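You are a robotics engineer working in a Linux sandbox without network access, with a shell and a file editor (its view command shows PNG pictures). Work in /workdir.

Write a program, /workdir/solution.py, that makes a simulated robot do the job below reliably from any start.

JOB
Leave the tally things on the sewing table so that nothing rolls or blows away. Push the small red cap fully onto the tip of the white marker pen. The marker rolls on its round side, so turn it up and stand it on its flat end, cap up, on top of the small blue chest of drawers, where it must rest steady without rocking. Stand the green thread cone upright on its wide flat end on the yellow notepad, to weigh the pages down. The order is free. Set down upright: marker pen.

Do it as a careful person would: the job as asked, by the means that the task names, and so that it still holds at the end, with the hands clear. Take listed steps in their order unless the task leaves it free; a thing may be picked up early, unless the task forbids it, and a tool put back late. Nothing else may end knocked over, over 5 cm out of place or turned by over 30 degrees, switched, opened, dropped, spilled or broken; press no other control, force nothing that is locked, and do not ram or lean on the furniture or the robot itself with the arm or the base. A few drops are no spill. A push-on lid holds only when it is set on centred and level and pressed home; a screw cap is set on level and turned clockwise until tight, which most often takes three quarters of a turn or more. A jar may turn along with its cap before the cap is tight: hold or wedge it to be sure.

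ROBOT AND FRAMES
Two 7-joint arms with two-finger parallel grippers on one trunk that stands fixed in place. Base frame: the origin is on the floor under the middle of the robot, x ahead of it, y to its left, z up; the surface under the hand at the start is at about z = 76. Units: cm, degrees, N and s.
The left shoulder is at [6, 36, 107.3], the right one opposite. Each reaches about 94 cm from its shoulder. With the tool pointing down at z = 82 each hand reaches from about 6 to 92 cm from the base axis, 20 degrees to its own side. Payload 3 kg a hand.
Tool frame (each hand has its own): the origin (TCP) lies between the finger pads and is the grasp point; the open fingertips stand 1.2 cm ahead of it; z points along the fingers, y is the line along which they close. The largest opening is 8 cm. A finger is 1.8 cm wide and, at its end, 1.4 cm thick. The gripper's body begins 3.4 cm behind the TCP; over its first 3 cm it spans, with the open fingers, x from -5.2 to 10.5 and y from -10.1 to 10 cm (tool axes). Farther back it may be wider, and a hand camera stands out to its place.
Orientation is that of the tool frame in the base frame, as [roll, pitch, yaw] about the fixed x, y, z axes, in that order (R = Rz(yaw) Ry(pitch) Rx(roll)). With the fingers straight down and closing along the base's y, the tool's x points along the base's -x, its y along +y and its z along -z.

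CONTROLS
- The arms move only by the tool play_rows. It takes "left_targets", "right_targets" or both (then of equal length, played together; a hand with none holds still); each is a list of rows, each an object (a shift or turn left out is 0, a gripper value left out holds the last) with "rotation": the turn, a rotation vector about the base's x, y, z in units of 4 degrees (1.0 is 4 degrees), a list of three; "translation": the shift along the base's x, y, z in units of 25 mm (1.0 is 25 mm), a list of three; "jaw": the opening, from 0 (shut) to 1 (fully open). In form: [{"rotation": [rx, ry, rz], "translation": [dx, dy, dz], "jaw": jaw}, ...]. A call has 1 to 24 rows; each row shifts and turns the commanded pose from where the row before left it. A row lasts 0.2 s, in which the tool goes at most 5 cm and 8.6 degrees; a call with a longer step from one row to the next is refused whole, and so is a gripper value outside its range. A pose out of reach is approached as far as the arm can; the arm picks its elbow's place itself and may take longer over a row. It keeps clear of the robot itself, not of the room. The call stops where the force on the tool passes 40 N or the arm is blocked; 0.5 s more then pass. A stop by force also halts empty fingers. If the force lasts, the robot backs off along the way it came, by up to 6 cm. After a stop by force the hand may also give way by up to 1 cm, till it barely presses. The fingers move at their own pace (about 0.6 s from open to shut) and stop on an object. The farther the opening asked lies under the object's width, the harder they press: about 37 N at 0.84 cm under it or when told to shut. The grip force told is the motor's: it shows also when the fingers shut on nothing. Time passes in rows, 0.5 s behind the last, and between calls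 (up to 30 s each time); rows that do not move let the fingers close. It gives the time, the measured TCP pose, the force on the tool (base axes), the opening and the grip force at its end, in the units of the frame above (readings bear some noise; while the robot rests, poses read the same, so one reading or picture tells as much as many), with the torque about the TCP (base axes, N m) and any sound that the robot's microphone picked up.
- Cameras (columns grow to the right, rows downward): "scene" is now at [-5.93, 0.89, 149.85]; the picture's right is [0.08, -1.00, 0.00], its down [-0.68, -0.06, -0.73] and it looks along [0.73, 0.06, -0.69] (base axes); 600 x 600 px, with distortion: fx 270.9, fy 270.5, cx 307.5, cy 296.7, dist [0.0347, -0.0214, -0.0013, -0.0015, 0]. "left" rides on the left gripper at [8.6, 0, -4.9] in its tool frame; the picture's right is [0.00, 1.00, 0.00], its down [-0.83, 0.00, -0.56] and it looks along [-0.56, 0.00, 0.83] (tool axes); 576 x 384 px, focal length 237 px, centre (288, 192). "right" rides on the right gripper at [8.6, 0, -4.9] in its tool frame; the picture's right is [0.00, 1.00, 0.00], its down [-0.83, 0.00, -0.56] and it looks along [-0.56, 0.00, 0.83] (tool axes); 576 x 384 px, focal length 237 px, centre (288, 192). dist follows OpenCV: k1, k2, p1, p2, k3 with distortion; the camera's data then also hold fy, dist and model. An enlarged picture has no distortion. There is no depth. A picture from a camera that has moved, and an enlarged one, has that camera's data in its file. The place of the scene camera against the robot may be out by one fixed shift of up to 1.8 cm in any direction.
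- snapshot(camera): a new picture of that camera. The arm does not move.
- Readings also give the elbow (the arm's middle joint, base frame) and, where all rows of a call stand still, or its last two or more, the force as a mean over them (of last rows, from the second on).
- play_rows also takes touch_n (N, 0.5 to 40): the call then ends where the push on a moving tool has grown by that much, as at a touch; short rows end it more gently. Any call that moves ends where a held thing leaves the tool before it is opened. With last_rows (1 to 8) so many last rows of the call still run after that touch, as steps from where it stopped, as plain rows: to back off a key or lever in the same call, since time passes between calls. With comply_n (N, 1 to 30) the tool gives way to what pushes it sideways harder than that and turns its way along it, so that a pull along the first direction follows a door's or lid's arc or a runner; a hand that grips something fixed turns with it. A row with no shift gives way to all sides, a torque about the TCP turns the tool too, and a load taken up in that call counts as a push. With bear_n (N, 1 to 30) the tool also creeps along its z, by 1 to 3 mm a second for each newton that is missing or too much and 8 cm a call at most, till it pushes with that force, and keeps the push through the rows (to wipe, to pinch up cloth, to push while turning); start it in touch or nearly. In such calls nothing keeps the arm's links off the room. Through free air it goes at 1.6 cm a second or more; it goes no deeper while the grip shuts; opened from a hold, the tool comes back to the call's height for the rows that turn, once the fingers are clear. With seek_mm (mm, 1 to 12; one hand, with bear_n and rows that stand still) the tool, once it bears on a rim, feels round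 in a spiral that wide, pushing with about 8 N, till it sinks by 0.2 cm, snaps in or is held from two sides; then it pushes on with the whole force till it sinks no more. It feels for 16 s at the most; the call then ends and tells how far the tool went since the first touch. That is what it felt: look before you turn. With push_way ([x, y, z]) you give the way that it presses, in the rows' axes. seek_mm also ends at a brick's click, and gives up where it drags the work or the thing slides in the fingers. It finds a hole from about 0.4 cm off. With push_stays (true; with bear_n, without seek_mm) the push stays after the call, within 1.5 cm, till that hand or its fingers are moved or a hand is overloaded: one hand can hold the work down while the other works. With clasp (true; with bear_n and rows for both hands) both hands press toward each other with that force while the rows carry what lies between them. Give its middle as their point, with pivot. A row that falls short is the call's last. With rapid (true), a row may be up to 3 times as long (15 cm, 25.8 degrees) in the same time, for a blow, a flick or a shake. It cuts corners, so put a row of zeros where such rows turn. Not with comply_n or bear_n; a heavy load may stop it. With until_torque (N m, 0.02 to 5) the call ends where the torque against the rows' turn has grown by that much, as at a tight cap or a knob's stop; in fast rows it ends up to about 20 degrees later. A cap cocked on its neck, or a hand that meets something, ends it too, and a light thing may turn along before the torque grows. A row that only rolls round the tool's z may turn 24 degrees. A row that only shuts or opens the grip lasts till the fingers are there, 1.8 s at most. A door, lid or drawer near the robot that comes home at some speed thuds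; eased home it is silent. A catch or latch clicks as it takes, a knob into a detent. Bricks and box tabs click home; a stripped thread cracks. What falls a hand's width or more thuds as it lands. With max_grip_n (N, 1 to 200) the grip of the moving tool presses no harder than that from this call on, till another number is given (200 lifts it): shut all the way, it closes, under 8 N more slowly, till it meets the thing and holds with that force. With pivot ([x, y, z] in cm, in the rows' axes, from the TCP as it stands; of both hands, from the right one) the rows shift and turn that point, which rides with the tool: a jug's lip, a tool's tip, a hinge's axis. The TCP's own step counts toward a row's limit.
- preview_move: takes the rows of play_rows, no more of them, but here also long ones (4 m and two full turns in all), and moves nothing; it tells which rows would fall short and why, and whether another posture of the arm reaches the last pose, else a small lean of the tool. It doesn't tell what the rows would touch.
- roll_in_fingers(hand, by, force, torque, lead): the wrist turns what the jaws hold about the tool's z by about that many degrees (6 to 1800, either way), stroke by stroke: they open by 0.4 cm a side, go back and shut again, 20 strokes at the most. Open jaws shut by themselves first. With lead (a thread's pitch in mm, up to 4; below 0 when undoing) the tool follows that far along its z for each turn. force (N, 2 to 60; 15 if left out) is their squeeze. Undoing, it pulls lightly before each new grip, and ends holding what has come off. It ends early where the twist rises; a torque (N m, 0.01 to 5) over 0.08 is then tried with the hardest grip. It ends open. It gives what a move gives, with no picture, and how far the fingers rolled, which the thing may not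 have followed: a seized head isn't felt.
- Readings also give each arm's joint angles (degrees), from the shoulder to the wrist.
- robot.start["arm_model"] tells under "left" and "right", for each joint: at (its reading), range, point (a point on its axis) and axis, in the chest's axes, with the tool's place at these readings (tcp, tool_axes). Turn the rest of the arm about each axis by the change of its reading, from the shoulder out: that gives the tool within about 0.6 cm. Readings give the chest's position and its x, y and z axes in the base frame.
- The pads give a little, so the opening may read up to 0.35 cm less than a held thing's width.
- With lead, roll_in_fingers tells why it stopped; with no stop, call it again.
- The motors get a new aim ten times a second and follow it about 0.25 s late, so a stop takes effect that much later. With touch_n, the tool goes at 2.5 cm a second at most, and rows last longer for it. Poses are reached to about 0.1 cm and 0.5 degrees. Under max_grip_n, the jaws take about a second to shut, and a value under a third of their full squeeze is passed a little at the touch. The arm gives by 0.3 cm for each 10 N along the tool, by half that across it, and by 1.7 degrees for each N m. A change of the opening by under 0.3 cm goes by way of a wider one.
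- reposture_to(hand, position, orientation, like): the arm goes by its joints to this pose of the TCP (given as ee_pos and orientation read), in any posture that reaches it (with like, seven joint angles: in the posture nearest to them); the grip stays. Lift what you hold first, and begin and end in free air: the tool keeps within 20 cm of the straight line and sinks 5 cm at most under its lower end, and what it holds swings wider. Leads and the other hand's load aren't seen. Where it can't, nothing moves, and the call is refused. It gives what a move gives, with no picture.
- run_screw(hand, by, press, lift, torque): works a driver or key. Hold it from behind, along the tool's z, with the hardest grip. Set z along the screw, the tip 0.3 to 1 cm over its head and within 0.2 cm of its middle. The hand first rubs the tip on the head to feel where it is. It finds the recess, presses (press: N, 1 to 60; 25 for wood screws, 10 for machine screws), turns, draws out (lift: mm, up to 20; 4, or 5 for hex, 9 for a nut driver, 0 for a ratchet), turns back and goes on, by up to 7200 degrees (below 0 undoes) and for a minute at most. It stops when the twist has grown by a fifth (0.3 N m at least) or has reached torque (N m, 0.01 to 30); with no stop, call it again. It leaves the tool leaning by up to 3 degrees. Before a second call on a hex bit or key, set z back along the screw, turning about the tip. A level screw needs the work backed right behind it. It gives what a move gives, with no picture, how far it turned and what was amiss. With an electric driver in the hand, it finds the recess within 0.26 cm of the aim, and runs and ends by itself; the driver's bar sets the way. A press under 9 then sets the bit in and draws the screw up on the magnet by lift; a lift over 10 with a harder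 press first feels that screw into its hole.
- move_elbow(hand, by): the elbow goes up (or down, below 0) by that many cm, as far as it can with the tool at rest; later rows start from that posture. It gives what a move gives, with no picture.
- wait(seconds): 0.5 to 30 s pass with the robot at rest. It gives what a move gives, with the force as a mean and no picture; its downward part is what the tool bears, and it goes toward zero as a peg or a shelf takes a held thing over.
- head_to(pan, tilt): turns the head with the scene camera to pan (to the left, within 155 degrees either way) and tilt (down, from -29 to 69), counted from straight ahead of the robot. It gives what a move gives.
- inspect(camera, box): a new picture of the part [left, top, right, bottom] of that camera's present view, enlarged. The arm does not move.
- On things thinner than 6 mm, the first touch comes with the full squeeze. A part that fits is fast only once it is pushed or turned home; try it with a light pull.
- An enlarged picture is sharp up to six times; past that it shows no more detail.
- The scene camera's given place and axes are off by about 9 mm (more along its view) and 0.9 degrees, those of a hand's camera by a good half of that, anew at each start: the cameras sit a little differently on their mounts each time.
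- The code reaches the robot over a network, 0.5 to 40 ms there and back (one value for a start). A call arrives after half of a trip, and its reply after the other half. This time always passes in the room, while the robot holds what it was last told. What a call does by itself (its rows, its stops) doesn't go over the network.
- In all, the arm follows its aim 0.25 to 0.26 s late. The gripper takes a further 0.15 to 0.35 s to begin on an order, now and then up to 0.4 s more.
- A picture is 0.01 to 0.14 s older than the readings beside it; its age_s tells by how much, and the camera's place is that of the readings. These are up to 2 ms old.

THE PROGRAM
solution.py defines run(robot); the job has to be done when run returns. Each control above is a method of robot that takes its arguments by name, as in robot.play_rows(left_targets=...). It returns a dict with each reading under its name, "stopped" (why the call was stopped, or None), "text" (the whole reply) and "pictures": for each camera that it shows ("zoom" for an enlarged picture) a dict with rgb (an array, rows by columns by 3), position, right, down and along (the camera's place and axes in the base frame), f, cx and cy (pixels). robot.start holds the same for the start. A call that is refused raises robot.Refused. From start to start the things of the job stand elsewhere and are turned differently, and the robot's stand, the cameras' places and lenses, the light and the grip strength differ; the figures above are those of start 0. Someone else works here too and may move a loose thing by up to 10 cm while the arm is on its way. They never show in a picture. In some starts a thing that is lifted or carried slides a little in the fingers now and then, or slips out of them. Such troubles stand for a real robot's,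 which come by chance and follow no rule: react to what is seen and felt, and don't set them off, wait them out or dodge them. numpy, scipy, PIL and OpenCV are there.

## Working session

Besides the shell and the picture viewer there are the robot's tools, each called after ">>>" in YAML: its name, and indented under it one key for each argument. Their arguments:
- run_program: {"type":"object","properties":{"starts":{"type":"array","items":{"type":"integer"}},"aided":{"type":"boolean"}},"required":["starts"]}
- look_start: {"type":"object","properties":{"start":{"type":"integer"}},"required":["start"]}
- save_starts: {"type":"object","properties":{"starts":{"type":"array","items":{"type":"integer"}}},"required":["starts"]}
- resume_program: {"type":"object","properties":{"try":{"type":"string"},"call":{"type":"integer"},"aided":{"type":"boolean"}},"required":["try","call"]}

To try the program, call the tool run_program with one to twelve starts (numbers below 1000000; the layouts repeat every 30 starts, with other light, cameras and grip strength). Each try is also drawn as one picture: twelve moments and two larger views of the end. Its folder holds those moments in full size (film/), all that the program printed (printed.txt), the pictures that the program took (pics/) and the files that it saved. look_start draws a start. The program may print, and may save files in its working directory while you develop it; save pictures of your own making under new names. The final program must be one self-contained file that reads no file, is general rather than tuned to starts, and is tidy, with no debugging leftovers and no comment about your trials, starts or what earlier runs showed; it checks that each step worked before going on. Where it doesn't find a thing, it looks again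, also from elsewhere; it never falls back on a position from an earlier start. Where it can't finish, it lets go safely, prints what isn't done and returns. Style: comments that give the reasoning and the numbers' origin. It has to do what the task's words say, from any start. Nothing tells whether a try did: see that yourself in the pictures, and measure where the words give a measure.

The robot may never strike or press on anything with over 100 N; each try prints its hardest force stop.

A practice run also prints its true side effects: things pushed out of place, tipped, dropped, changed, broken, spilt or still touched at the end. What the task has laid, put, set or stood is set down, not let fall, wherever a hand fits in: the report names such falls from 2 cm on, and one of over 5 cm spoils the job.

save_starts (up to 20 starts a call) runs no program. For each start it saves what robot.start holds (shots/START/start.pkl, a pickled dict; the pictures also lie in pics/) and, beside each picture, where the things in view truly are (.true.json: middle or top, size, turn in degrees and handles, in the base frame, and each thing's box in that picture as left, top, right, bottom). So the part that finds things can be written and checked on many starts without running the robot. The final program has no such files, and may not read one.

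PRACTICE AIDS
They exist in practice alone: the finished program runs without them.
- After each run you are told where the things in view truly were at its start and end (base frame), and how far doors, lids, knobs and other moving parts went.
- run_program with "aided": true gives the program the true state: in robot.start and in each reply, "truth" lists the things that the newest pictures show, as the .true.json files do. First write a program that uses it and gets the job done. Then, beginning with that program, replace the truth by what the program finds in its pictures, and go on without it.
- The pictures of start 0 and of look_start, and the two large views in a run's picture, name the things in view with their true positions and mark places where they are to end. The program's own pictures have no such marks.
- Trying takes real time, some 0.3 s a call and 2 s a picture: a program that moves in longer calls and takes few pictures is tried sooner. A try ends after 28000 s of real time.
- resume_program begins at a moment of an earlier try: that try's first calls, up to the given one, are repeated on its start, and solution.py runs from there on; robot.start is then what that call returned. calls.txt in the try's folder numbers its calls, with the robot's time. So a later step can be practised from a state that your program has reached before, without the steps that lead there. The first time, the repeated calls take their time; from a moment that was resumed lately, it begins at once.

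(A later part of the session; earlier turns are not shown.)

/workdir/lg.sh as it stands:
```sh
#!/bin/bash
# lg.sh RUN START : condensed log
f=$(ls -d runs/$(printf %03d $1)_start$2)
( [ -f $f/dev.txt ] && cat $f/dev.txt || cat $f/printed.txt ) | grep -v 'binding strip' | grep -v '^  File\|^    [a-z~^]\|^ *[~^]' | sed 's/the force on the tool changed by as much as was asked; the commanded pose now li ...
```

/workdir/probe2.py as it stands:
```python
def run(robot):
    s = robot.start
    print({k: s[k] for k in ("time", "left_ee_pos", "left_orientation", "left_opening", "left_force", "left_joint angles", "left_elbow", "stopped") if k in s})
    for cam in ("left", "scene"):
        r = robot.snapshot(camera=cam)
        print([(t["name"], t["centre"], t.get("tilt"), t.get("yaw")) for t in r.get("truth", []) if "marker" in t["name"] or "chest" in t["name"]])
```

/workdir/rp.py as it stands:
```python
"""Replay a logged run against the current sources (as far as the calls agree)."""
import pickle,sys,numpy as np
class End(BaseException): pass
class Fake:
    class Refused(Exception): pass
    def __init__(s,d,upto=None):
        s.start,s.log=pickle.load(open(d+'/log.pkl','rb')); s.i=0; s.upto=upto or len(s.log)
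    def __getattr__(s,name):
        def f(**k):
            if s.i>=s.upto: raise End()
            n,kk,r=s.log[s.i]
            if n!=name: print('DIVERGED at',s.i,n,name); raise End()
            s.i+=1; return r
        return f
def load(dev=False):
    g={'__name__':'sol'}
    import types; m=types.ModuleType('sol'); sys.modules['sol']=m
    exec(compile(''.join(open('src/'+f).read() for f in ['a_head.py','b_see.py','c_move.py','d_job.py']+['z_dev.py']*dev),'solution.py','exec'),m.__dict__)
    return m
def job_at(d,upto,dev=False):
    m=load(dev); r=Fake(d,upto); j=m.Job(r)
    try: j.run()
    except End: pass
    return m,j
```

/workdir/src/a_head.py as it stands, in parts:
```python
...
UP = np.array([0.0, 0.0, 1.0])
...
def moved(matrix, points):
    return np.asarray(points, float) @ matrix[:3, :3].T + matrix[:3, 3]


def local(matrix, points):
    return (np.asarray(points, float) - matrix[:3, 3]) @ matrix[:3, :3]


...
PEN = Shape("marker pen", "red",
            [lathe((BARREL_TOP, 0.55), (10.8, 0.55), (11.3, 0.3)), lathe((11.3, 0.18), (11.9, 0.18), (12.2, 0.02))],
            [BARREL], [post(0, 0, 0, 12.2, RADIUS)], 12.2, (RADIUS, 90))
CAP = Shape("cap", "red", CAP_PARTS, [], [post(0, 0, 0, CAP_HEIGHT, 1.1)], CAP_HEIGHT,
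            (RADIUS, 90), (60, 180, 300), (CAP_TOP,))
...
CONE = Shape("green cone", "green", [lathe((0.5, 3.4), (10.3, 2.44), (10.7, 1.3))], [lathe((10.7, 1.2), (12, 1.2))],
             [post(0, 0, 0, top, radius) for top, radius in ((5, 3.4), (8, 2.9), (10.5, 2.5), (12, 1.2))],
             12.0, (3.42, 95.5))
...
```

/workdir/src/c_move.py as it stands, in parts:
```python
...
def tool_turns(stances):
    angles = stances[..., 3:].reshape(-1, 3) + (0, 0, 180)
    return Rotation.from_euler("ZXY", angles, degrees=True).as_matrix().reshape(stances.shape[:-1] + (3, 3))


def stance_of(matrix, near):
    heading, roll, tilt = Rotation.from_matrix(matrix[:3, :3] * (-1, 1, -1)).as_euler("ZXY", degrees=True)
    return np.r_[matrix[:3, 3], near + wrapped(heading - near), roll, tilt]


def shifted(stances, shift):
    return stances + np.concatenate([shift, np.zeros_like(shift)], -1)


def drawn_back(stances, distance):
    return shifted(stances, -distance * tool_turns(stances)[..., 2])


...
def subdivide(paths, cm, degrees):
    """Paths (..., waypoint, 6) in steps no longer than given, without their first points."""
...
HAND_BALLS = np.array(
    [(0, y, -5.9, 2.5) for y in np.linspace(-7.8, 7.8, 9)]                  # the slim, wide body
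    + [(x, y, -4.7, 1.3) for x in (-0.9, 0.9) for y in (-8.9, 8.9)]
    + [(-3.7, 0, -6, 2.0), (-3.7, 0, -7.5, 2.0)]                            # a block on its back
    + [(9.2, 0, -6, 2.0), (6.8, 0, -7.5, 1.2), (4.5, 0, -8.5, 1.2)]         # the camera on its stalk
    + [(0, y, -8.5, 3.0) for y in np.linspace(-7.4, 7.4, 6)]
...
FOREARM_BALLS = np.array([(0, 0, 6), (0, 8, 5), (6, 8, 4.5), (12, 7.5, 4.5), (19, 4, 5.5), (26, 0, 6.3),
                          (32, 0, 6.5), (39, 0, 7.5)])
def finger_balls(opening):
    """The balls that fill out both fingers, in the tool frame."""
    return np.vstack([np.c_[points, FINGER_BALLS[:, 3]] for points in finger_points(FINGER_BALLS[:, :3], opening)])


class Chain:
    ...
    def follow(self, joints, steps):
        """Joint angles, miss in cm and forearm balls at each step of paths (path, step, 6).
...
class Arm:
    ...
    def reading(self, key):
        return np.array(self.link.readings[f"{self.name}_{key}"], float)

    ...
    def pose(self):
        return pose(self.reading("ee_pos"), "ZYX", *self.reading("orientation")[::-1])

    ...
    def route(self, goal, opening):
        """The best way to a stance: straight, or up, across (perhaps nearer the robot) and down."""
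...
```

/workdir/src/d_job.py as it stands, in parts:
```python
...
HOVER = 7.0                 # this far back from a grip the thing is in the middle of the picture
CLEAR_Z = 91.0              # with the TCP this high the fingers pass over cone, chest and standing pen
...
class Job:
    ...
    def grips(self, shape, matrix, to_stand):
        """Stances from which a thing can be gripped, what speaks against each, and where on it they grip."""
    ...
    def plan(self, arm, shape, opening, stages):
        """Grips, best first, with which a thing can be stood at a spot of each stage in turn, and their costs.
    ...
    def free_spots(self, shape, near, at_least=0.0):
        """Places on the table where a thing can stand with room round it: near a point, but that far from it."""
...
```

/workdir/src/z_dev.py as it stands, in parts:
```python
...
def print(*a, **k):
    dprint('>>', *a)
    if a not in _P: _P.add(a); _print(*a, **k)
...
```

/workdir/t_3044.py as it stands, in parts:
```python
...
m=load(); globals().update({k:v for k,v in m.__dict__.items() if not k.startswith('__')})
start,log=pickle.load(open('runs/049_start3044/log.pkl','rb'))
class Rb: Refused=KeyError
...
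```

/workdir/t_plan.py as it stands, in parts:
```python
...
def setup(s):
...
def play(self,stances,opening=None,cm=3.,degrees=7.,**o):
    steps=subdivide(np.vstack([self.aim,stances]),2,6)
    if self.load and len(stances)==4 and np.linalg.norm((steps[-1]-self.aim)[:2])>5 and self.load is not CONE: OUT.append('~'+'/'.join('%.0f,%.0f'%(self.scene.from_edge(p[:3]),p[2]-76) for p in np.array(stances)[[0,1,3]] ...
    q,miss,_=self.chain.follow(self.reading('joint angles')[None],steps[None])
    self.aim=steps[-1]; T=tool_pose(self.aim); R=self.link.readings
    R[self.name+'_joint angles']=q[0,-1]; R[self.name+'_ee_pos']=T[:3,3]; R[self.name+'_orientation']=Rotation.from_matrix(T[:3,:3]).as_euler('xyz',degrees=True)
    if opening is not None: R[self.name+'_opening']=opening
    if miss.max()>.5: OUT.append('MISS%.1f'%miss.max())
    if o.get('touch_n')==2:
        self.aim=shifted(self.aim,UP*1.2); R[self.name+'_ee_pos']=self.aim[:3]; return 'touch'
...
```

```bash
cd /workdir && export OMP_NUM_THREADS=1; cat /tmp/g1a.txt | tail -3; (timeout 400 python3 t_plan.py 14 > /tmp/p14.txt 2>&1 &); timeout 400 python3 t_plan.py 17; sleep 60; cat /tmp/p14.txt; ./lg.sh 49 3044 200 | grep "plan\|travel\|>>" | cut -c1-170 | sed -n 1,40p
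```

```text
9 [] 13 cpu 11.5 risk 21.3 way 87 
13 [] 13 cpu 10.7 risk 27.6 way 103 
15 [] 13 cpu 9.8 risk 25.4 way 90 
17 r[71,-38,-90,60]c1 r[93,-29,-135,60]c3 r[54,-19,0,0]c1 l[60,30,34,-18]c1 ~9,12/10,12/10,8 l[69,30,90,72]c8 l[58,21,-75,-12]c1 ~6,18/12,18/11,18 l[69,29,-75,-12]c4 ~12,14/12,26/25,26 l[77,11,-30,-12]c8 l[54,22,0,0]c0 [] 27s
14 l#1[18,69,91,-5]c26 ~9,8/10,8/10,8 l[24,73,120,85]c8 l[18,60,165,60]c25 ~9,6/9,19/11,19 l[25,73,120,60]c4 l[23,76,120,60]c5 ~16,15/16,27/19,27 l[39,62,135,60]c9 l[7,78,0,0]c1 l[56,19,-120,45]c5 l[58,23,-105,0]c2 l[58,23,-105,0]c2 l[76,43,-45,0]c4 [] 50s
 #4 plan 1.1s left marker pen [(44, -18), (104, -5), (92, -5), (104, -5), (80, -5), (68, -5)] [126. 157. 158. 166. 166. 181.]
 #6 travel 0.7s left #1 [ 18.4 67.93 91. 104.23 0. -5. ] q [-103 -24 43 168 27 30 18] t=12.8
 #8 plan 1.0s left marker pen [(95, -5), (95, -5), (107, -5), (83, -5), (107, -5), (71, -5)] [145. 148. 149. 154. 158. 171.]
 #9 travel 0.0s left #0 [ 18.26 68.12 84.45 106.69 0. -5. ] q [-119 -6 55 168 9 12 33] t=15.8
>> Setback: the marker pen has been moved.
 #13 travel 0.1s left #0 [ 18.33 74.99 103. 45.5 0. 15. ] q [-99 -15 28 137 0 69 -27] t=22.3
 #16 plan 0.8s left marker pen [(44, -18), (44, -25), (92, -5), (80, -5), (68, -5), (104, -5)] [136. 154. 159. 167. 183. 184.]
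 #17 travel 0.7s left #2 [18.35 68.92 91. 91.6 0. -5. ] q [-101 -21 39 167 24 28 6] t=27.8
 #19 plan 0.7s left marker pen [(92, -5), (80, -5), (104, -5), (68, -5), (44, -5), (56, -5)] [159. 168. 182. 185. 191. 191.]
 #20 travel 0.0s left #0 [18.38 68.82 84.45 91.67 0. -5. ] q [-116 -4 49 168 4 10 21] t=30.7
 #33 travel 0.1s left #0 [ 26.23 73.67 84.25 120. -0.55 85.12] q [-128 62 49 109 11 92 45] t=45.7
 #42 plan 0.3s left cap [] []
 #42 plan 0.2s right cap [] []
 #44 travel 0.1s left #0 [ 29.38 58.49 103. -4.5 0. 30. ] q [-140 53 118 142 -46 106 1] t=63.1
 #46 plan 0.2s left cap [] []
 #46 plan 0.2s right cap [] []
>> Setback: no hand can take the cap where it has to go.
 #46 plan 0.7s left marker pen [(120, 75), (120, 60), (105, 75), (105, 60), (135, 75), (105, 45)] [38. 38. 39. 40. 44. 45.]
 #47 travel 0.1s left #0 [ 23.12 78.89 91. 120. 0. 75. ] q [-131 55 54 105 9 96 49] t=70.4
 #49 plan 0.5s left marker pen [(120, 60), (120, 45), (105, 60), (135, 60), (135, 45), (105, 45)] [31. 32. 34. 34. 35. 36.]
 #50 travel 0.0s left #0 [ 23.46 78.24 91. 120. 0. 60. ] q [-134 45 58 114 5 84 48] t=73.3
 #52 plan 0.8s left marker pen [(120, 60), (120, 45), (105, 60), (135, 60), (105, 45), (135, 45)] [31. 32. 34. 35. 35. 36.]
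 #53 travel 0.0s left #0 [ 23.39 78.28 86.5 120. 0. 60. ] q [-131 49 54 113 2 81 47] t=75.9
 #63 travel 0.0s left #0 [ 32.21 78.75 85.36 150. -0.02 60.13] q [-134 49 60 128 21 47 55] t=87.2
 #72 plan 0.2s left cap [] []
 #72 plan 0.1s right cap [] []
 #74 travel 0.1s left #0 [ 29.27 58.45 103. -4.5 0. 30. ] q [-144 48 120 143 -44 102 -2] t=104.3
 #76 plan 0.2s left cap [] []
 #76 plan 0.1s right cap [] []
>> Setback: no hand can take the cap where it has to go.
 #76 plan 0.4s left marker pen [(150, 60), (135, 60), (135, 75), (150, 45), (150, 75), (165, 45)] [34. 36. 37. 38. 40. 45.]
 #77 travel 0.1s left #0 [ 26.93 81.72 91. 150. 0. 60. ] q [-144 45 64 125 19 58 58] t=110.9
 #79 plan 0.5s left marker pen [(150, 45), (150, 60), (135, 60), (165, 45), (135, 75), (165, 60)] [32. 32. 34. 35. 37. 40.]
 #80 travel 0.0s left #0 [ 26.94 81.77 86.5 150. 0. 60. ] q [-140 49 60 124 17 54 56] t=113.2
 #90 travel 0.0s left #0 [ 25.15 74.61 85.43 105. 0.04 60. ] q [-128 52 55 114 -6 86 44] t=124.8
 #99 plan 0.3s left cap [] []
 #99 plan 0.2s right cap [] []
 #100 travel 0.1s left #0 [ 28.91 60.93 103. 20.5 0. 30. ] q [-149 40 116 138 -34 98 10] t=139.4
 #102 plan 0.2s left cap [] []
 #102 plan 0.2s right cap [] []
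```

```bash
cd /workdir && cat > t_14.py <<'EOF'
import t_plan
from t_plan import *
np.set_printoptions(precision=0,suppress=True,linewidth=200)
start,log=pickle.load(open('runs/049_start3044/log.pkl','rb'))
j=setup(14); arm=j.arms[0]; print(arm.chain.limits.T, arm.home, arm.reading('joint angles'), start['left_ee_pos'], start['left_joint angles'])
def at(n,heading):
    for _,_,r in log[:n]:
        j.link.readings.update({k:v for k,v in r.items() if k.startswith('left_')})
    arm.aim=stance_of(arm.pose,heading)
j.scene.things[PEN]=pose((26.3,73.6,76))
for n,h in ((42,120),(46,0)):
    at(n,h); print(n,arm.aim,arm.reading('joint angles'))
    st,c,al=j.grips(CAP,j.scene.things[CAP],True)
    obstacles=j.scene.obstacles(skip=[CAP])
    turns=np.swapaxes(tool_turns(st),1,2)
    room=arm.room(HAND_BALLS[:,:3]@turns+st[:,None,:3],HAND_BALLS[:,3],obstacles,76)
    fb=finger_balls(4.5); room2=arm.room(fb[:,:3]@turns+st[:,None,:3],fb[:,3],obstacles,0)
    ok=(np.minimum(room,room2)>.4)&np.isfinite(c)&(al==2.5)
    paths=np.stack([np.broadcast_to(arm.aim,st.shape),drawn_back(st,7),st],1)[ok]
    q,miss,fa=arm.chain.follow(np.tile(arm.reading('joint angles'),(len(paths),1)),subdivide(paths,4,10))
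    mar=np.minimum(q-arm.chain.limits[:,0],arm.chain.limits[:,1]-q).min(1)
    fr=arm.room(fa[:,-1],FOREARM_BALLS[:,2],obstacles,76)
    for s,r,qq,mm,ms,f,cc in zip(st[ok],np.minimum(room,room2)[ok],q[:,-1],mar,miss.max(1),fr,c[ok]):
        if mm.min()>-12: print('  ',s[[3,5]],'room %.1f fore %.1f cost %.0f'%(r,f,cc),qq,'margin %.0f j%d'%(mm.min(),mm.argmin()+1),'miss %.1f'%ms)
EOF
OMP_NUM_THREADS=1 python3 t_14.py
```

```text
[[-164.  -99. -164.    6. -164.  -33. -209.]
 [ 164.   99.  164.  174.  164.  179.  119.]] [  7.  78. 108.   0.   0.   0.] [-82. -23.  -7. 141.  -3.  62. -86.] [6.87, 77.97, 113.48] [-86.1, -24.8, -2.3, 134.6, -1.0, 70.2, -87.9]
42 [ 23.  80.  82. 120.  -1.  85.] [-124.   68.   46.   93.    9.  101.   44.]
46 [ 29.  59. 103.  -4.   0.  30.] [-140.   53.  118.  142.  -46.  106.    1.]
```

```bash
cd /workdir && sed -i 's/&(al==2.5)//; s/if mm.min()>-12:/if mm.min()>-25 and s[2]<79:/' t_14.py && OMP_NUM_THREADS=1 python3 t_14.py | cut -c1-130 | head -60
```

```text
[[-164.  -99. -164.    6. -164.  -33. -209.]
 [ 164.   99.  164.  174.  164.  179.  119.]] [  7.  78. 108.   0.   0.   0.] [-82. -23.  -7. 141.  -3.  62. -86.] [6.87, 77.97, 1
42 [ 23.  80.  82. 120.  -1.  85.] [-124.   68.   46.   93.    9.  101.   44.]
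   [-30. -25.] room 0.4 fore 13.0 cost 1 [-162.   54.   61.  165.  -80.   28.  -53.] margin -20 j1 miss 0.0
   [-30. -12.] room 0.4 fore 12.1 cost 1 [-157.   48.   66.  165.  -89.   33.  -36.] margin -15 j1 miss 0.0
   [-15. -25.] room 1.2 fore 11.9 cost 9 [-156.   46.   54.  165.  -93.   14.  -28.] margin -24 j1 miss 0.0
   [-15. -12.] room 1.0 fore 12.4 cost 9 [-153.   41.   63.  165.  -94.   25.  -15.] margin -18 j1 miss 0.0
   [  0. -25.] room 1.5 fore 11.5 cost 27 [-154.   46.   53.  163. -116.   12.    8.] margin -25 j1 miss 0.0
   [  0. -12.] room 0.5 fore 12.3 cost 27 [-144.   32.   57.  164. -101.   15.   10.] margin -21 j1 miss 0.0
   [ 15. -25.] room 1.3 fore 13.4 cost 28 [-117.   30.   44.  179.   -5.  -33.  -60.] margin -24 j1 miss 0.1
   [165.  45.] room 1.1 fore 10.8 cost 9 [-150.   38.   70.  167.   63.   10.   19.] margin -21 j1 miss 0.0
   [180.  45.] room 0.7 fore 10.6 cost 27 [-164.   78.   72.  168.   69.  -30.    8.] margin -25 j1 miss 0.0
46 [ 29.  59. 103.  -4.   0.  30.] [-140.   53.  118.  142.  -46.  106.    1.]
   [-30. -12.] room 0.4 fore 12.1 cost 1 [-173.   83.   68.  166. -102.   68.  -39.] margin -17 j1 miss 0.0
   [-15. -12.] room 1.0 fore 12.5 cost 9 [-174.   80.   67.  167. -106.   65.  -23.] margin -19 j1 miss 0.0
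   [  0. -12.] room 0.5 fore 12.7 cost 27 [-174.   78.   66.  168. -110.   61.   -6.] margin -21 j1 miss 0.0
   [165.  45.] room 1.1 fore 12.4 cost 9 [-159.   49.   55.  172.  -19.    2.   78.] margin -25 j1 miss 0.0
```

```bash
cd /workdir && ./lg.sh 49 3044 200 | grep "plan\|travel\|>>" | cut -c1-170 | sed -n 46,80p; grep -l "reposture_to\|move_elbow" runs/*/calls.txt src_bak*/*.py *.py 2>/dev/null | head
```

```text
 #116 travel 0.0s left #0 [ 32.13 78.84 85.34 150. 0.05 59.92] q [-135 50 60 128 20 47 56] t=160.3
 #125 plan 0.3s left cap [] []
 #125 plan 0.2s right cap [] []
 #127 travel 0.1s left #0 [ 28.86 60.93 103. 20.5 0. 30. ] q [-147 44 114 137 -36 100 12] t=177.7
 #129 plan 0.1s left cap [] []
 #129 plan 0.1s right cap [] []
>> Setback: no hand can take the cap where it has to go.
#131 travel 0.7s left #1 [ 6.87 77.97 121.48 0. 0. -0. ] q [-155 89 138 115 -64 131 -30] t=185.8
 #132 plan 0.3s left green cone [(-75, 75), (-90, 75), (-105, 75)] [41. 45. 55.]
 #134 travel 1.1s left #1 [ 59.5 16.32 91. -90. 0. 75. ] q [-110 -53 139 92 -28 90 -49] t=197.9
 #136 plan 1.2s left green cone [(-135, 75), (-150, 75), (-120, 75), (-135, 60), (-120, 60), (-150, 60)] [7. 8. 8. 8. 9. 9.]
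 #137 travel 0.0s left #0 [ 53.58 18.63 91. -135. 0. 75. ] q [-89 -29 128 136 -75 55 -30] t=202.2
 #139 plan 0.8s left green cone [(-135, 75), (-150, 75), (-135, 60), (-150, 60), (-120, 75), (-120, 60)] [6. 6. 7. 8. 8. 9.]
 #140 travel 0.0s left #0 [ 53.69 18.49 87.01 -135. 0. 75. ] q [-93 -36 132 134 -73 53 -26] t=204.7
 #170 travel 0.1s left #0 [ 76.38 41.66 90.22 -135. -0.06 75.19] q [-130 -54 123 106 -95 24 -24] t=229.6
#184 travel 0.5s left #0 [ 6.87 77.97 116.48 0. 0. -0. ] q [-102 -26 11 130 5 75 -93] t=256.0
 #185 plan 1.8s left cap [(150, 60), (150, 45), (150, 45), (165, 60), (-30, -35), (150, 30)] [54. 61. 67. 76. 82. 88.]
 #186 travel 0.1s left #0 [ 18.06 61.93 91. 150. 0. 60. ] q [-117 -4 24 158 50 77 21] t=263.9
 #188 plan 1.9s left cap [(150, 60), (150, 45), (150, 45), (165, 60), (150, 30), (150, 30)] [52. 61. 67. 71. 88. 96.]
 #189 travel 0.0s left #0 [ 18.07 61.64 82.8 150. 0. 60. ] q [-121 14 29 156 49 62 15] t=268.1
#203 travel 0.1s left #0 [ 32.03 78.83 94.87 165. 0. 60.01] q [-114 12 39 135 66 61 42] t=284.4
#206 travel 0.0s left #0 [ 28.96 79.65 93.57 165. 0.01 60.02] q [-115 14 36 135 63 62 40] t=286.8
 #227 travel 0.1s left #0 [ 38.76 61.67 102.75 135. 0.02 60.01] q [-104 -12 42 143 62 85 41] t=320.2
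#237 travel 0.1s left #0 [ 6.87 77.97 116.48 0. 0.] q [-99 -26 8 131 4 75 -92] t=336.9
>> Done.
```

```bash
cd /workdir && cat > t_3037.py <<'EOF'
import t_plan
from t_plan import *
np.set_printoptions(precision=0,suppress=True,linewidth=200)
j=setup(7)
j.scene.things[PEN]=pose((87.3,2.7,76.9),'ZY',-64+90,90)@pose(-UP*6.1)
j.scene.things[CONE]=pose((79,-36.2,76.8))
print(local(j.scene.table,moved(j.scene.things[PEN],[(0,0,0),(0,0,12.2)])))
for arm in j.arms:
  for to_stand in (True,False):
    op=4.5 if to_stand else 8
    st,c,al=j.grips(PEN,j.scene.things[PEN],to_stand)
    obstacles=j.scene.obstacles(skip=[PEN])
    turns=np.swapaxes(tool_turns(st),1,2)
    room=arm.room(HAND_BALLS[:,:3]@turns+st[:,None,:3],HAND_BALLS[:,3],obstacles,76)
    fb=finger_balls(op); room2=arm.room(fb[:,:3]@turns+st[:,None,:3],fb[:,3],obstacles,0)
    ok=(np.minimum(room,room2)>.4)&np.isfinite(c)
    print(arm.name,to_stand,len(st),ok.sum())
    if not ok.any(): continue
    paths=np.stack([np.broadcast_to(arm.aim,st.shape),drawn_back(st,7),st],1)[ok]
    q,miss,fa=arm.chain.follow(np.tile(arm.reading('joint angles'),(len(paths),1)),subdivide(paths,4,10))
    mar=np.minimum(q-arm.chain.limits[:,0],arm.chain.limits[:,1]-q).min(1)
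    fr=arm.room(fa[:,-1],FOREARM_BALLS[:,2],obstacles,76)
    rows=sorted(zip(-np.minimum(np.minimum(fr,3),np.minimum(mar.min(1),q[:,-1,3]-27)/5),range(len(fr))))[:6]
    for _,i in rows: print('  ',st[ok][i],'room %.1f fore %.1f cost %.0f'%(np.minimum(room,room2)[ok][i],fr[i],c[ok][i]),q[i,-1],'margin %.0f j%d'%(mar[i].min(),mar[i].argmin()+1),'miss %.1f'%miss[i].max())
    g,cc=j.plan(arm,PEN,op,[(j.free_spots(PEN,np.array((87,3,76))),0)] if to_stand else [])
    print('  plan',g[:,[3,5]].tolist(),cc)
    for s in g:
        station=drawn_back(s,HOVER); station[2]=max(station[2],CLEAR_Z); print('   route',arm.route(station,op) is not None,end='')
    print()
EOF
OMP_NUM_THREADS=1 python3 t_3037.py
```

```text
[[30.  5.  1.]
 [41. 10.  1.]]
left True 392 4
   [  86.    2.   78. -166.    0.   15.] room 1.5 fore 5.4 cost 20 [  16.   52.    3.   87.  -20.   31. -125.] margin 6 j4 miss 14.7
   [  86.    2.   78. -154.    0.   15.] room 0.7 fore 2.0 cost 14 [  25.   84.   -0.   26.  -12.   61. -124.] margin -33 j4 miss 10.5
   [ 86.   2.  78. 194.   0.  15.] room 1.5 fore 1.5 cost 20 [ 31.  78. -15.  39.   6.  52. 219.] margin -100 j7 miss 4.5
   [ 86.   2.  78. 206.   0.  15.] room 0.7 fore 1.0 cost 14 [ 31.  79. -16.  37.   5.  55. 233.] margin -116 j7 miss 8.9
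  plan [] []

left False 2080 186
   [ 87.   1.  78.  11.   0. -25.] room 1.0 fore 3.9 cost 10 [ 29.  72.  -9.  53. -11.  36.  47.] margin 17 j2 miss 4.3
   [ 86.   4.  78.  26.   0. -25.] room 1.2 fore 5.4 cost 8 [ 29.  68. -10.  59. -15.  39.  64.] margin 19 j2 miss 4.7
   [  86.    4.   78. -169.    0.   30.] room 0.9 fore 6.1 cost 12 [  17.   79.   16.   42.  -47.   41. -120.] margin 20 j2 miss 0.0
   [ 87.   1.  78.  11.   0. -25.] room 0.9 fore 3.8 cost 10 [ 28.  74.  -7.  49. -13.  38.  47.] margin 18 j2 miss 3.7
   [ 86.   4.  78.  26.   0. -25.] room 1.2 fore 5.4 cost 9 [ 29.  68. -10.  59. -15.  39.  64.] margin 19 j2 miss 4.7
   [  87.    1.   78. -169.    0.   15.] room 0.7 fore 7.2 cost 11 [  22.   47.   -3.   94.  -11.   25. -132.] margin 19 j4 miss 17.2
  plan [] []

right True 392 4
   [ 86.   2.  78. 194.   0.  15.] room 1.5 fore -4.2 cost 20 [  25.   92.    6.   13.   -9.   60. -166.] margin -17 j4 miss 6.3
   [ 86.   2.  78. 206.   0.  15.] room 0.7 fore -4.3 cost 14 [  17.   72.   16.   51.  -19.   44. -171.] margin 7 j4 miss 6.5
   [  86.    2.   78. -154.    0.   15.] room 0.7 fore -3.7 cost 14 [ 29.  70.  -7.  55.   8.  41. 174.] margin -59 j7 miss 6.0
   [  86.    2.   78. -166.    0.   15.] room 1.5 fore -2.9 cost 20 [ 28.  92.  -8.  14.   5.  60. 192.] margin -73 j7 miss 6.3
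  plan [] []

right False 2080 186
   [ 91.   2.  78. 221.   0.  30.] room 0.7 fore 8.9 cost 18 [  -5.   44.    7.  116.  -11.   -4. -185.] margin 13 j7 miss 41.2
   [  89.    3.   78. -109.    0.   45.] room 0.6 fore 8.3 cost 53 [  2.  41.  37. 116.  24.   3.  85.] margin 3 j2 miss 32.9
   [ 88.   3.  78.  41.   0. -25.] room 1.0 fore 0.5 cost 17 [ 15.  49.   9.  97.  -3.  11. -18.] margin 4 j4 miss 17.2
   [ 89.   3.  78.  71.   0. -25.] room 1.2 fore 2.9 cost 40 [  2.  48.  20. 101.  -2.  18. -54.] margin -2 j4 miss 21.9
   [87.  1. 77. 56.  0.  0.] room 1.6 fore 18.9 cost 24 [ 22.   9.   1. 161.  -2.   9. -29.] margin -2 j4 miss 52.6
   [ 88.   3.  78.  71.   0. -25.] room 1.2 fore 8.7 cost 47 [ -1.  36.  20. 124.  -1.   7. -54.] margin -4 j4 miss 31.6
  plan [] []
```

```bash
cd /workdir && cat > t_3037b.py <<'EOF'
import t_plan
from t_plan import *
np.set_printoptions(precision=1,suppress=True,linewidth=200)
j=setup(7)
j.scene.things[PEN]=pose((87.3,2.7,76.9),'ZY',-64+90,90)@pose(-UP*6.1)
j.scene.things[CONE]=pose((79,-36.2,76.8))
arm=j.arms[0]; op=8
st,c,al=j.grips(PEN,j.scene.things[PEN],False)
obstacles=j.scene.obstacles(skip=[PEN])
def rm(st):
    turns=np.swapaxes(tool_turns(st),1,2); fb=finger_balls(op)
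    return np.minimum(arm.room(HAND_BALLS[:,:3]@turns+st[:,None,:3],HAND_BALLS[:,3],obstacles,76),arm.room(fb[:,:3]@turns+st[:,None,:3],fb[:,3],obstacles,0))
ok=(rm(st)>.4)&np.isfinite(c); st=st[ok]
paths=np.stack([np.broadcast_to(arm.aim,st.shape),drawn_back(st,7),st],1)
q,miss,fa=arm.chain.follow(np.tile(arm.reading('joint angles'),(len(paths),1)),subdivide(paths,2,6))
q2,miss2,_=arm.chain.follow(np.tile(arm.reading('joint angles'),(len(paths),1)),subdivide(paths[:,:2],8,18))
mar=np.minimum(q-arm.chain.limits[:,0],arm.chain.limits[:,1]-q).min((1,2))
fr=arm.room(fa[:,-1],FOREARM_BALLS[:,2],obstacles,76)
for i in np.flatnonzero((miss.max(1)<.5)&(mar>0)):
    print(st[i],'room',rm(st[i:i+1]),'hover',rm(drawn_back(st[i:i+1],7)),'up',rm(shifted(st[i:i+1],UP[None]*7)),'fore %.1f mar %.0f q4 %.0f miss2 %.1f'%(fr[i],mar[i],q[i,-1,3],miss2[i].max()))
EOF
OMP_NUM_THREADS=1 python3 t_3037b.py | head -30
```

```text
[  85.6    3.6   77.7 -169.     0.    30. ] room [0.9] hover [-1.6] up [0.9] fore 6.1 mar 20 q4 42 miss2 0.0
[ 85.4   2.1  77.7  -4.    0.  -25. ] room [0.5] hover [-1.1] up [0.5] fore 3.8 mar 19 q4 40 miss2 0.0
[  85.7    3.3   77.7 -169.     0.    30. ] room [0.8] hover [-1.7] up [0.8] fore 5.8 mar 19 q4 40 miss2 0.0
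[ 85.3   2.1  77.7  11.    0.  -25. ] room [1.2] hover [-1.4] up [1.5] fore 2.5 mar 15 q4 30 miss2 0.0
[  85.7    3.5   77.7 -169.     0.    30. ] room [0.9] hover [-1.7] up [0.9] fore 6.0 mar 19 q4 41 miss2 0.0
[ 85.6   1.9  77.7  -4.    0.  -25. ] room [0.6] hover [-1.1] up [0.6] fore 3.5 mar 16 q4 34 miss2 0.0
[  85.3    3.1   77.7 -169.     0.    30. ] room [0.9] hover [-2.1] up [1.] fore 5.8 mar 20 q4 42 miss2 0.0
```

```bash
cd /workdir && cat mk_drops.py | head -30; echo ------; cat t_drop4.py | head -50; echo -----; cat t_rec.py | head -30
```

```text
"""a fixed sample of places where a dropped thing may come to lie"""
from t_plan import *
rng=np.random.default_rng(5)
TRUE=[post(14,-4,0,53,0.7),post(14,-4,0,2,2.0),post(6.5,-4,6.5,7,4.5),post(21.5,-4,6.5,7,4.5),crate((35,90),(13,27),(0,25)),crate((47,68),(-7,0),(0,7))]
cases=[]
for s in range(30):
  j=setup(s); th=j.scene.things; sc=j.scene; c0=th[CAP][:3,3]; mid=moved(th[PEN],PEN.middle); spot=j.free_spots(PEN,mid)[0][0]
  cone=pose(j.spots_on(PAD)[0][0])
  for kind,sh,n in (('cap',CAP,8),('pen',PEN,3),('capped',CAPPED,3)):
    a,b={'cap':(c0,spot),'pen':(moved(th[PEN],UP*6),spot),'capped':(spot,th[CHEST][:3,3])}[kind]
    obs=[(sc.table,TRUE),(th[CHEST],CHEST.prisms),(cone,CONE.prisms)]+{'cap':[(pose(spot),PEN.prisms)],'pen':[(th[CAP],CAP.prisms)],'capped':[]}[kind]
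    k=0
    while k<n:
        p=a+(b-a)*rng.uniform(); d=rng.uniform(0,360); far=rng.exponential(9 if sh is CAP else 6); h=d+90+rng.normal(0,40); spin=rng.uniform(-100,100)+180
        def M(t):
            q=moved(pose(p,'Z',d),(t,0,0)); return pose((q[0],q[1],76.9),'ZYZ',h,90,spin)@pose(-UP*sh.height/2)
        def free(t):
            pts=moved(M(t),np.outer(np.linspace(0,sh.height,9),UP))
            return min(pr.distance(local(X,pts)).min() for X,prs in obs for pr in prs)>0.9
        if not free(0): continue
        t=0
        while t<far and free(t+.2): t+=.2
        if t<far: t=max(t-rng.exponential(1.0),0)
        q=moved(M(t),UP*sh.height/2)
        if sc.from_edge(q)<1 or sc.over(PAD,q,-2): continue
        cases.append((s,kind,M(t),spot,cone)); k+=1
pickle.dump(cases,open('drops.pkl','wb')); print(len(cases))
------
"""whole recovery from a dropped thing, with the kinematic stand-in"""
from t_plan import *
import t_plan,collections,io,contextlib
seed=int(sys.argv[1]); rng=np.random.default_rng(seed+100); out=collections.defaultdict(list)
exec(open('t_drop.py').read().split('out=collections.defaultdict(list)\n')[1].split('for s in range')[0])
def give(self,arm):
    M=arm.pose@arm.hold; M[2,3]-=min(p[:,2].min() for p in arm.load.parts(M))-76
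    self.scene.things[arm.load]=M; arm.load=arm.hold=None; arm.link.readings[arm.name+'_opening']=4.5
    arm.go([shifted(arm.aim,UP*np.clip(CLEAR_Z-arm.aim[2],4,12))]); OUT.append('LAID')
Job.give_up_load=give
Scene.forget=lambda s,sh:None
_lg=Job.let_go
for s in range(seed%2,30,2):
  for kind in sys.argv[2:]:
    j=setup(s); th=j.scene.things; c0=th[CAP][:3,3]; mid=moved(th[PEN],PEN.middle); spot=j.free_spots(PEN,mid)[0][0]; step=j.marker_step
    if kind!='cone': th[CONE]=pose(j.spots_on(PAD)[0][0])
    if kind=='pen': sh=PEN; th[PEN]=lay(j,PEN,moved(th[PEN],UP*6),spot,4)
    if kind=='cap': sh=CAP; th[PEN]=pose(spot); th[CAP]=lay(j,CAP,c0,spot,4)
    if kind=='capped': sh=CAPPED; del th[PEN],th[CAP]; th[CAPPED]=lay(j,CAPPED,spot,th[CHEST][:3,3],5); j.loose=[CHEST,CONE,PAD,CAPPED]
    if kind=='cone': sh=CONE; th[CONE]=lay(j,CONE,th[CONE][:3,3],th[PAD][:3,3],4); step=j.cone_step
    M0=th[sh].copy(); p=moved(th[sh],UP*sh.height/2); gap=CHEST.prisms[0].distance(local(th[CHEST],p))
    if (s,kind) not in ((25,"cap"),(14,"capped")): continue
    OUT.clear(); f=io.StringIO()
    with contextlib.redirect_stdout(f): ok=j.attempt(step)
    n=OUT.count('LAID')
    out[kind].append(('ok'+'L'*n) if ok else f"[{s}:FAIL{'L'*n}(gap{gap:.0f},{np.round(local(j.scene.table,p)).astype(int).tolist()},h{heading_of(M0[:3,2]):.0f}) {f.getvalue().strip().splitlines()[-1][9:50]}]")

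    print(kind,s,out[kind][-1],f.getvalue(),OUT,[(k.name,v[:3,3]) for k,v in th.items()],flush=True)
-----
"""whole recovery for chosen cases"""
import sys; IDS=sys.argv[1:]; sys.argv=[sys.argv[0],'src','cap']
from t_any import *
import io,contextlib
def mk(s,pen,cap,h):
    j=setup(s); th=j.scene.things; th[CONE]=pose(j.spots_on(PAD)[0][0]); th[PEN]=pose(pen); th[CAP]=pose(cap,'ZY',h,90)@pose(-UP*2.35); return j,CAP
def give(self,arm):
    M=arm.pose@arm.hold; sh=arm.load; mid=moved(M,UP*sh.height/2); M=pose((*mid[:2],76.9),'ZY',heading_of(M[:3,2]),90)@pose(-UP*sh.height/2)
    self.scene.things[sh]=M; arm.load=arm.hold=None; arm.link.readings[arm.name+'_opening']=4.5
    arm.go([shifted(arm.aim,UP*np.clip(CLEAR_Z-arm.aim[2],4,12))]); OUT.append('LAID')
Job.give_up_load=give
Scene.forget=lambda s,sh:None
_take=Job.take
def take(self,shape,stages=None):
    M=self.scene.things[shape]; arm=_take(self,shape,stages)
    OUT.append(f"T:{shape.name[:6]}"+('' if stages else f"(any {arm.name[0]} h{arm.aim[3]:.0f} t{arm.aim[5]:.0f} mid{np.round(local(arm.pose,moved(M,UP*shape.height/2)),1).tolist()} askew{wrapped(arm.aim[3]-heading_of(M[:3,2]),180):.0f})")); return arm
Job.take=take
for i in IDS:
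    j,sh={'a':lambda:mk(15,(65.2,35.8,76),(70.8,5.1,76.9),155),'b':lambda:mk(20,(68.9,34,76),(63.9,9.6,76.9),77)}.get(i,lambda:case(CASES[int(i)]))()
    text=info(j,sh); OUT.clear(); f=io.StringIO(); t0=time.time()
    with contextlib.redirect_stdout(f): ok=j.attempt(j.marker_step)
    print(i,'ok' if ok else 'FAIL '+text+' '+f.getvalue().strip().splitlines()[-1][9:50],' '.join(o for o in OUT if o[:2] in('T:','LA','MI')),'%.0fs'%(time.time()-t0),flush=True)
```

```bash
cd /workdir && ls && cat build.sh && wc -l src/*.py && diff -q solution.py solution_run048.py
```

```text
ba.py
build.sh
cal.py
chs.py
data
dbg.py
drops.pkl
e25.py
e26.py
e27.py
e28.py
e29.py
e30.py
e31.py
e32.py
e33.py
e34.py
ed.py
exp_mouth.py
ikt.py
lg.sh
lib0.py
mk_drops.py
mont.py
ov_brush.py
ov_mach.py
ov_stand.py
over.py
pc.py
pics
pm.py
probe.py
probe2.py
pv.py
rp.py
runs
setA
setB
setC
setD
shots
show.py
solution.py
solution_run036.py
solution_run039.py
solution_run043.py
solution_run048.py
src
src_bak1
src_bak10
src_bak11
src_bak2
src_bak3
src_bak4
src_bak5
src_bak6
src_bak7
src_bak8
src_bak9
st_cap.py
st_cap2.py
start0
stats.py
t1.py
t_1005.py
t_14.py
t_3037.py
t_3037b.py
t_3044.py
t_a.py
t_any.py
t_arm.py
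t_brush.py
t_brush2.py
t_c.py
t_cap80.py
t_chest.py
t_drop.py
t_drop2.py
t_drop3.py
t_drop4.py
t_end.py
t_end2.py
t_geo.py
t_graze.py
t_h87.py
t_held.py
t_heval.py
t_hold.py
t_hset.py
t_lean.py
t_mask.py
t_moved.py
t_off.py
t_one.py
t_ov.py
t_plan.py
t_press.py
t_press2.py
t_rec.py
t_reg.py
t_see.py
t_slipout.py
t_spot.py
t_start.py
t_stat.py
t_table.py
t_touch.py
tab.py
th.sh
tr.py
tri.py
#!/bin/bash
cd /workdir
if [ "$1" = final ]; then cat src/a_head.py src/b_see.py src/c_move.py src/d_job.py > solution.py
else cat src/a_head.py src/b_see.py src/c_move.py src/d_job.py src/z_dev.py $1 > solution.py; fi
python3 -c "import ast;ast.parse(open('solution.py').read())"
   201 src/a_head.py
   422 src/b_see.py
   343 src/c_move.py
   731 src/d_job.py
    38 src/x_corner.py
    17 src/x_drop.py
    14 src/x_edge.py
     8 src/x_hand.py
    27 src/x_lay.py
    34 src/x_lay2.py
    12 src/x_miss.py
    62 src/x_sweep.py
    78 src/z_dev.py
  1987 total
```

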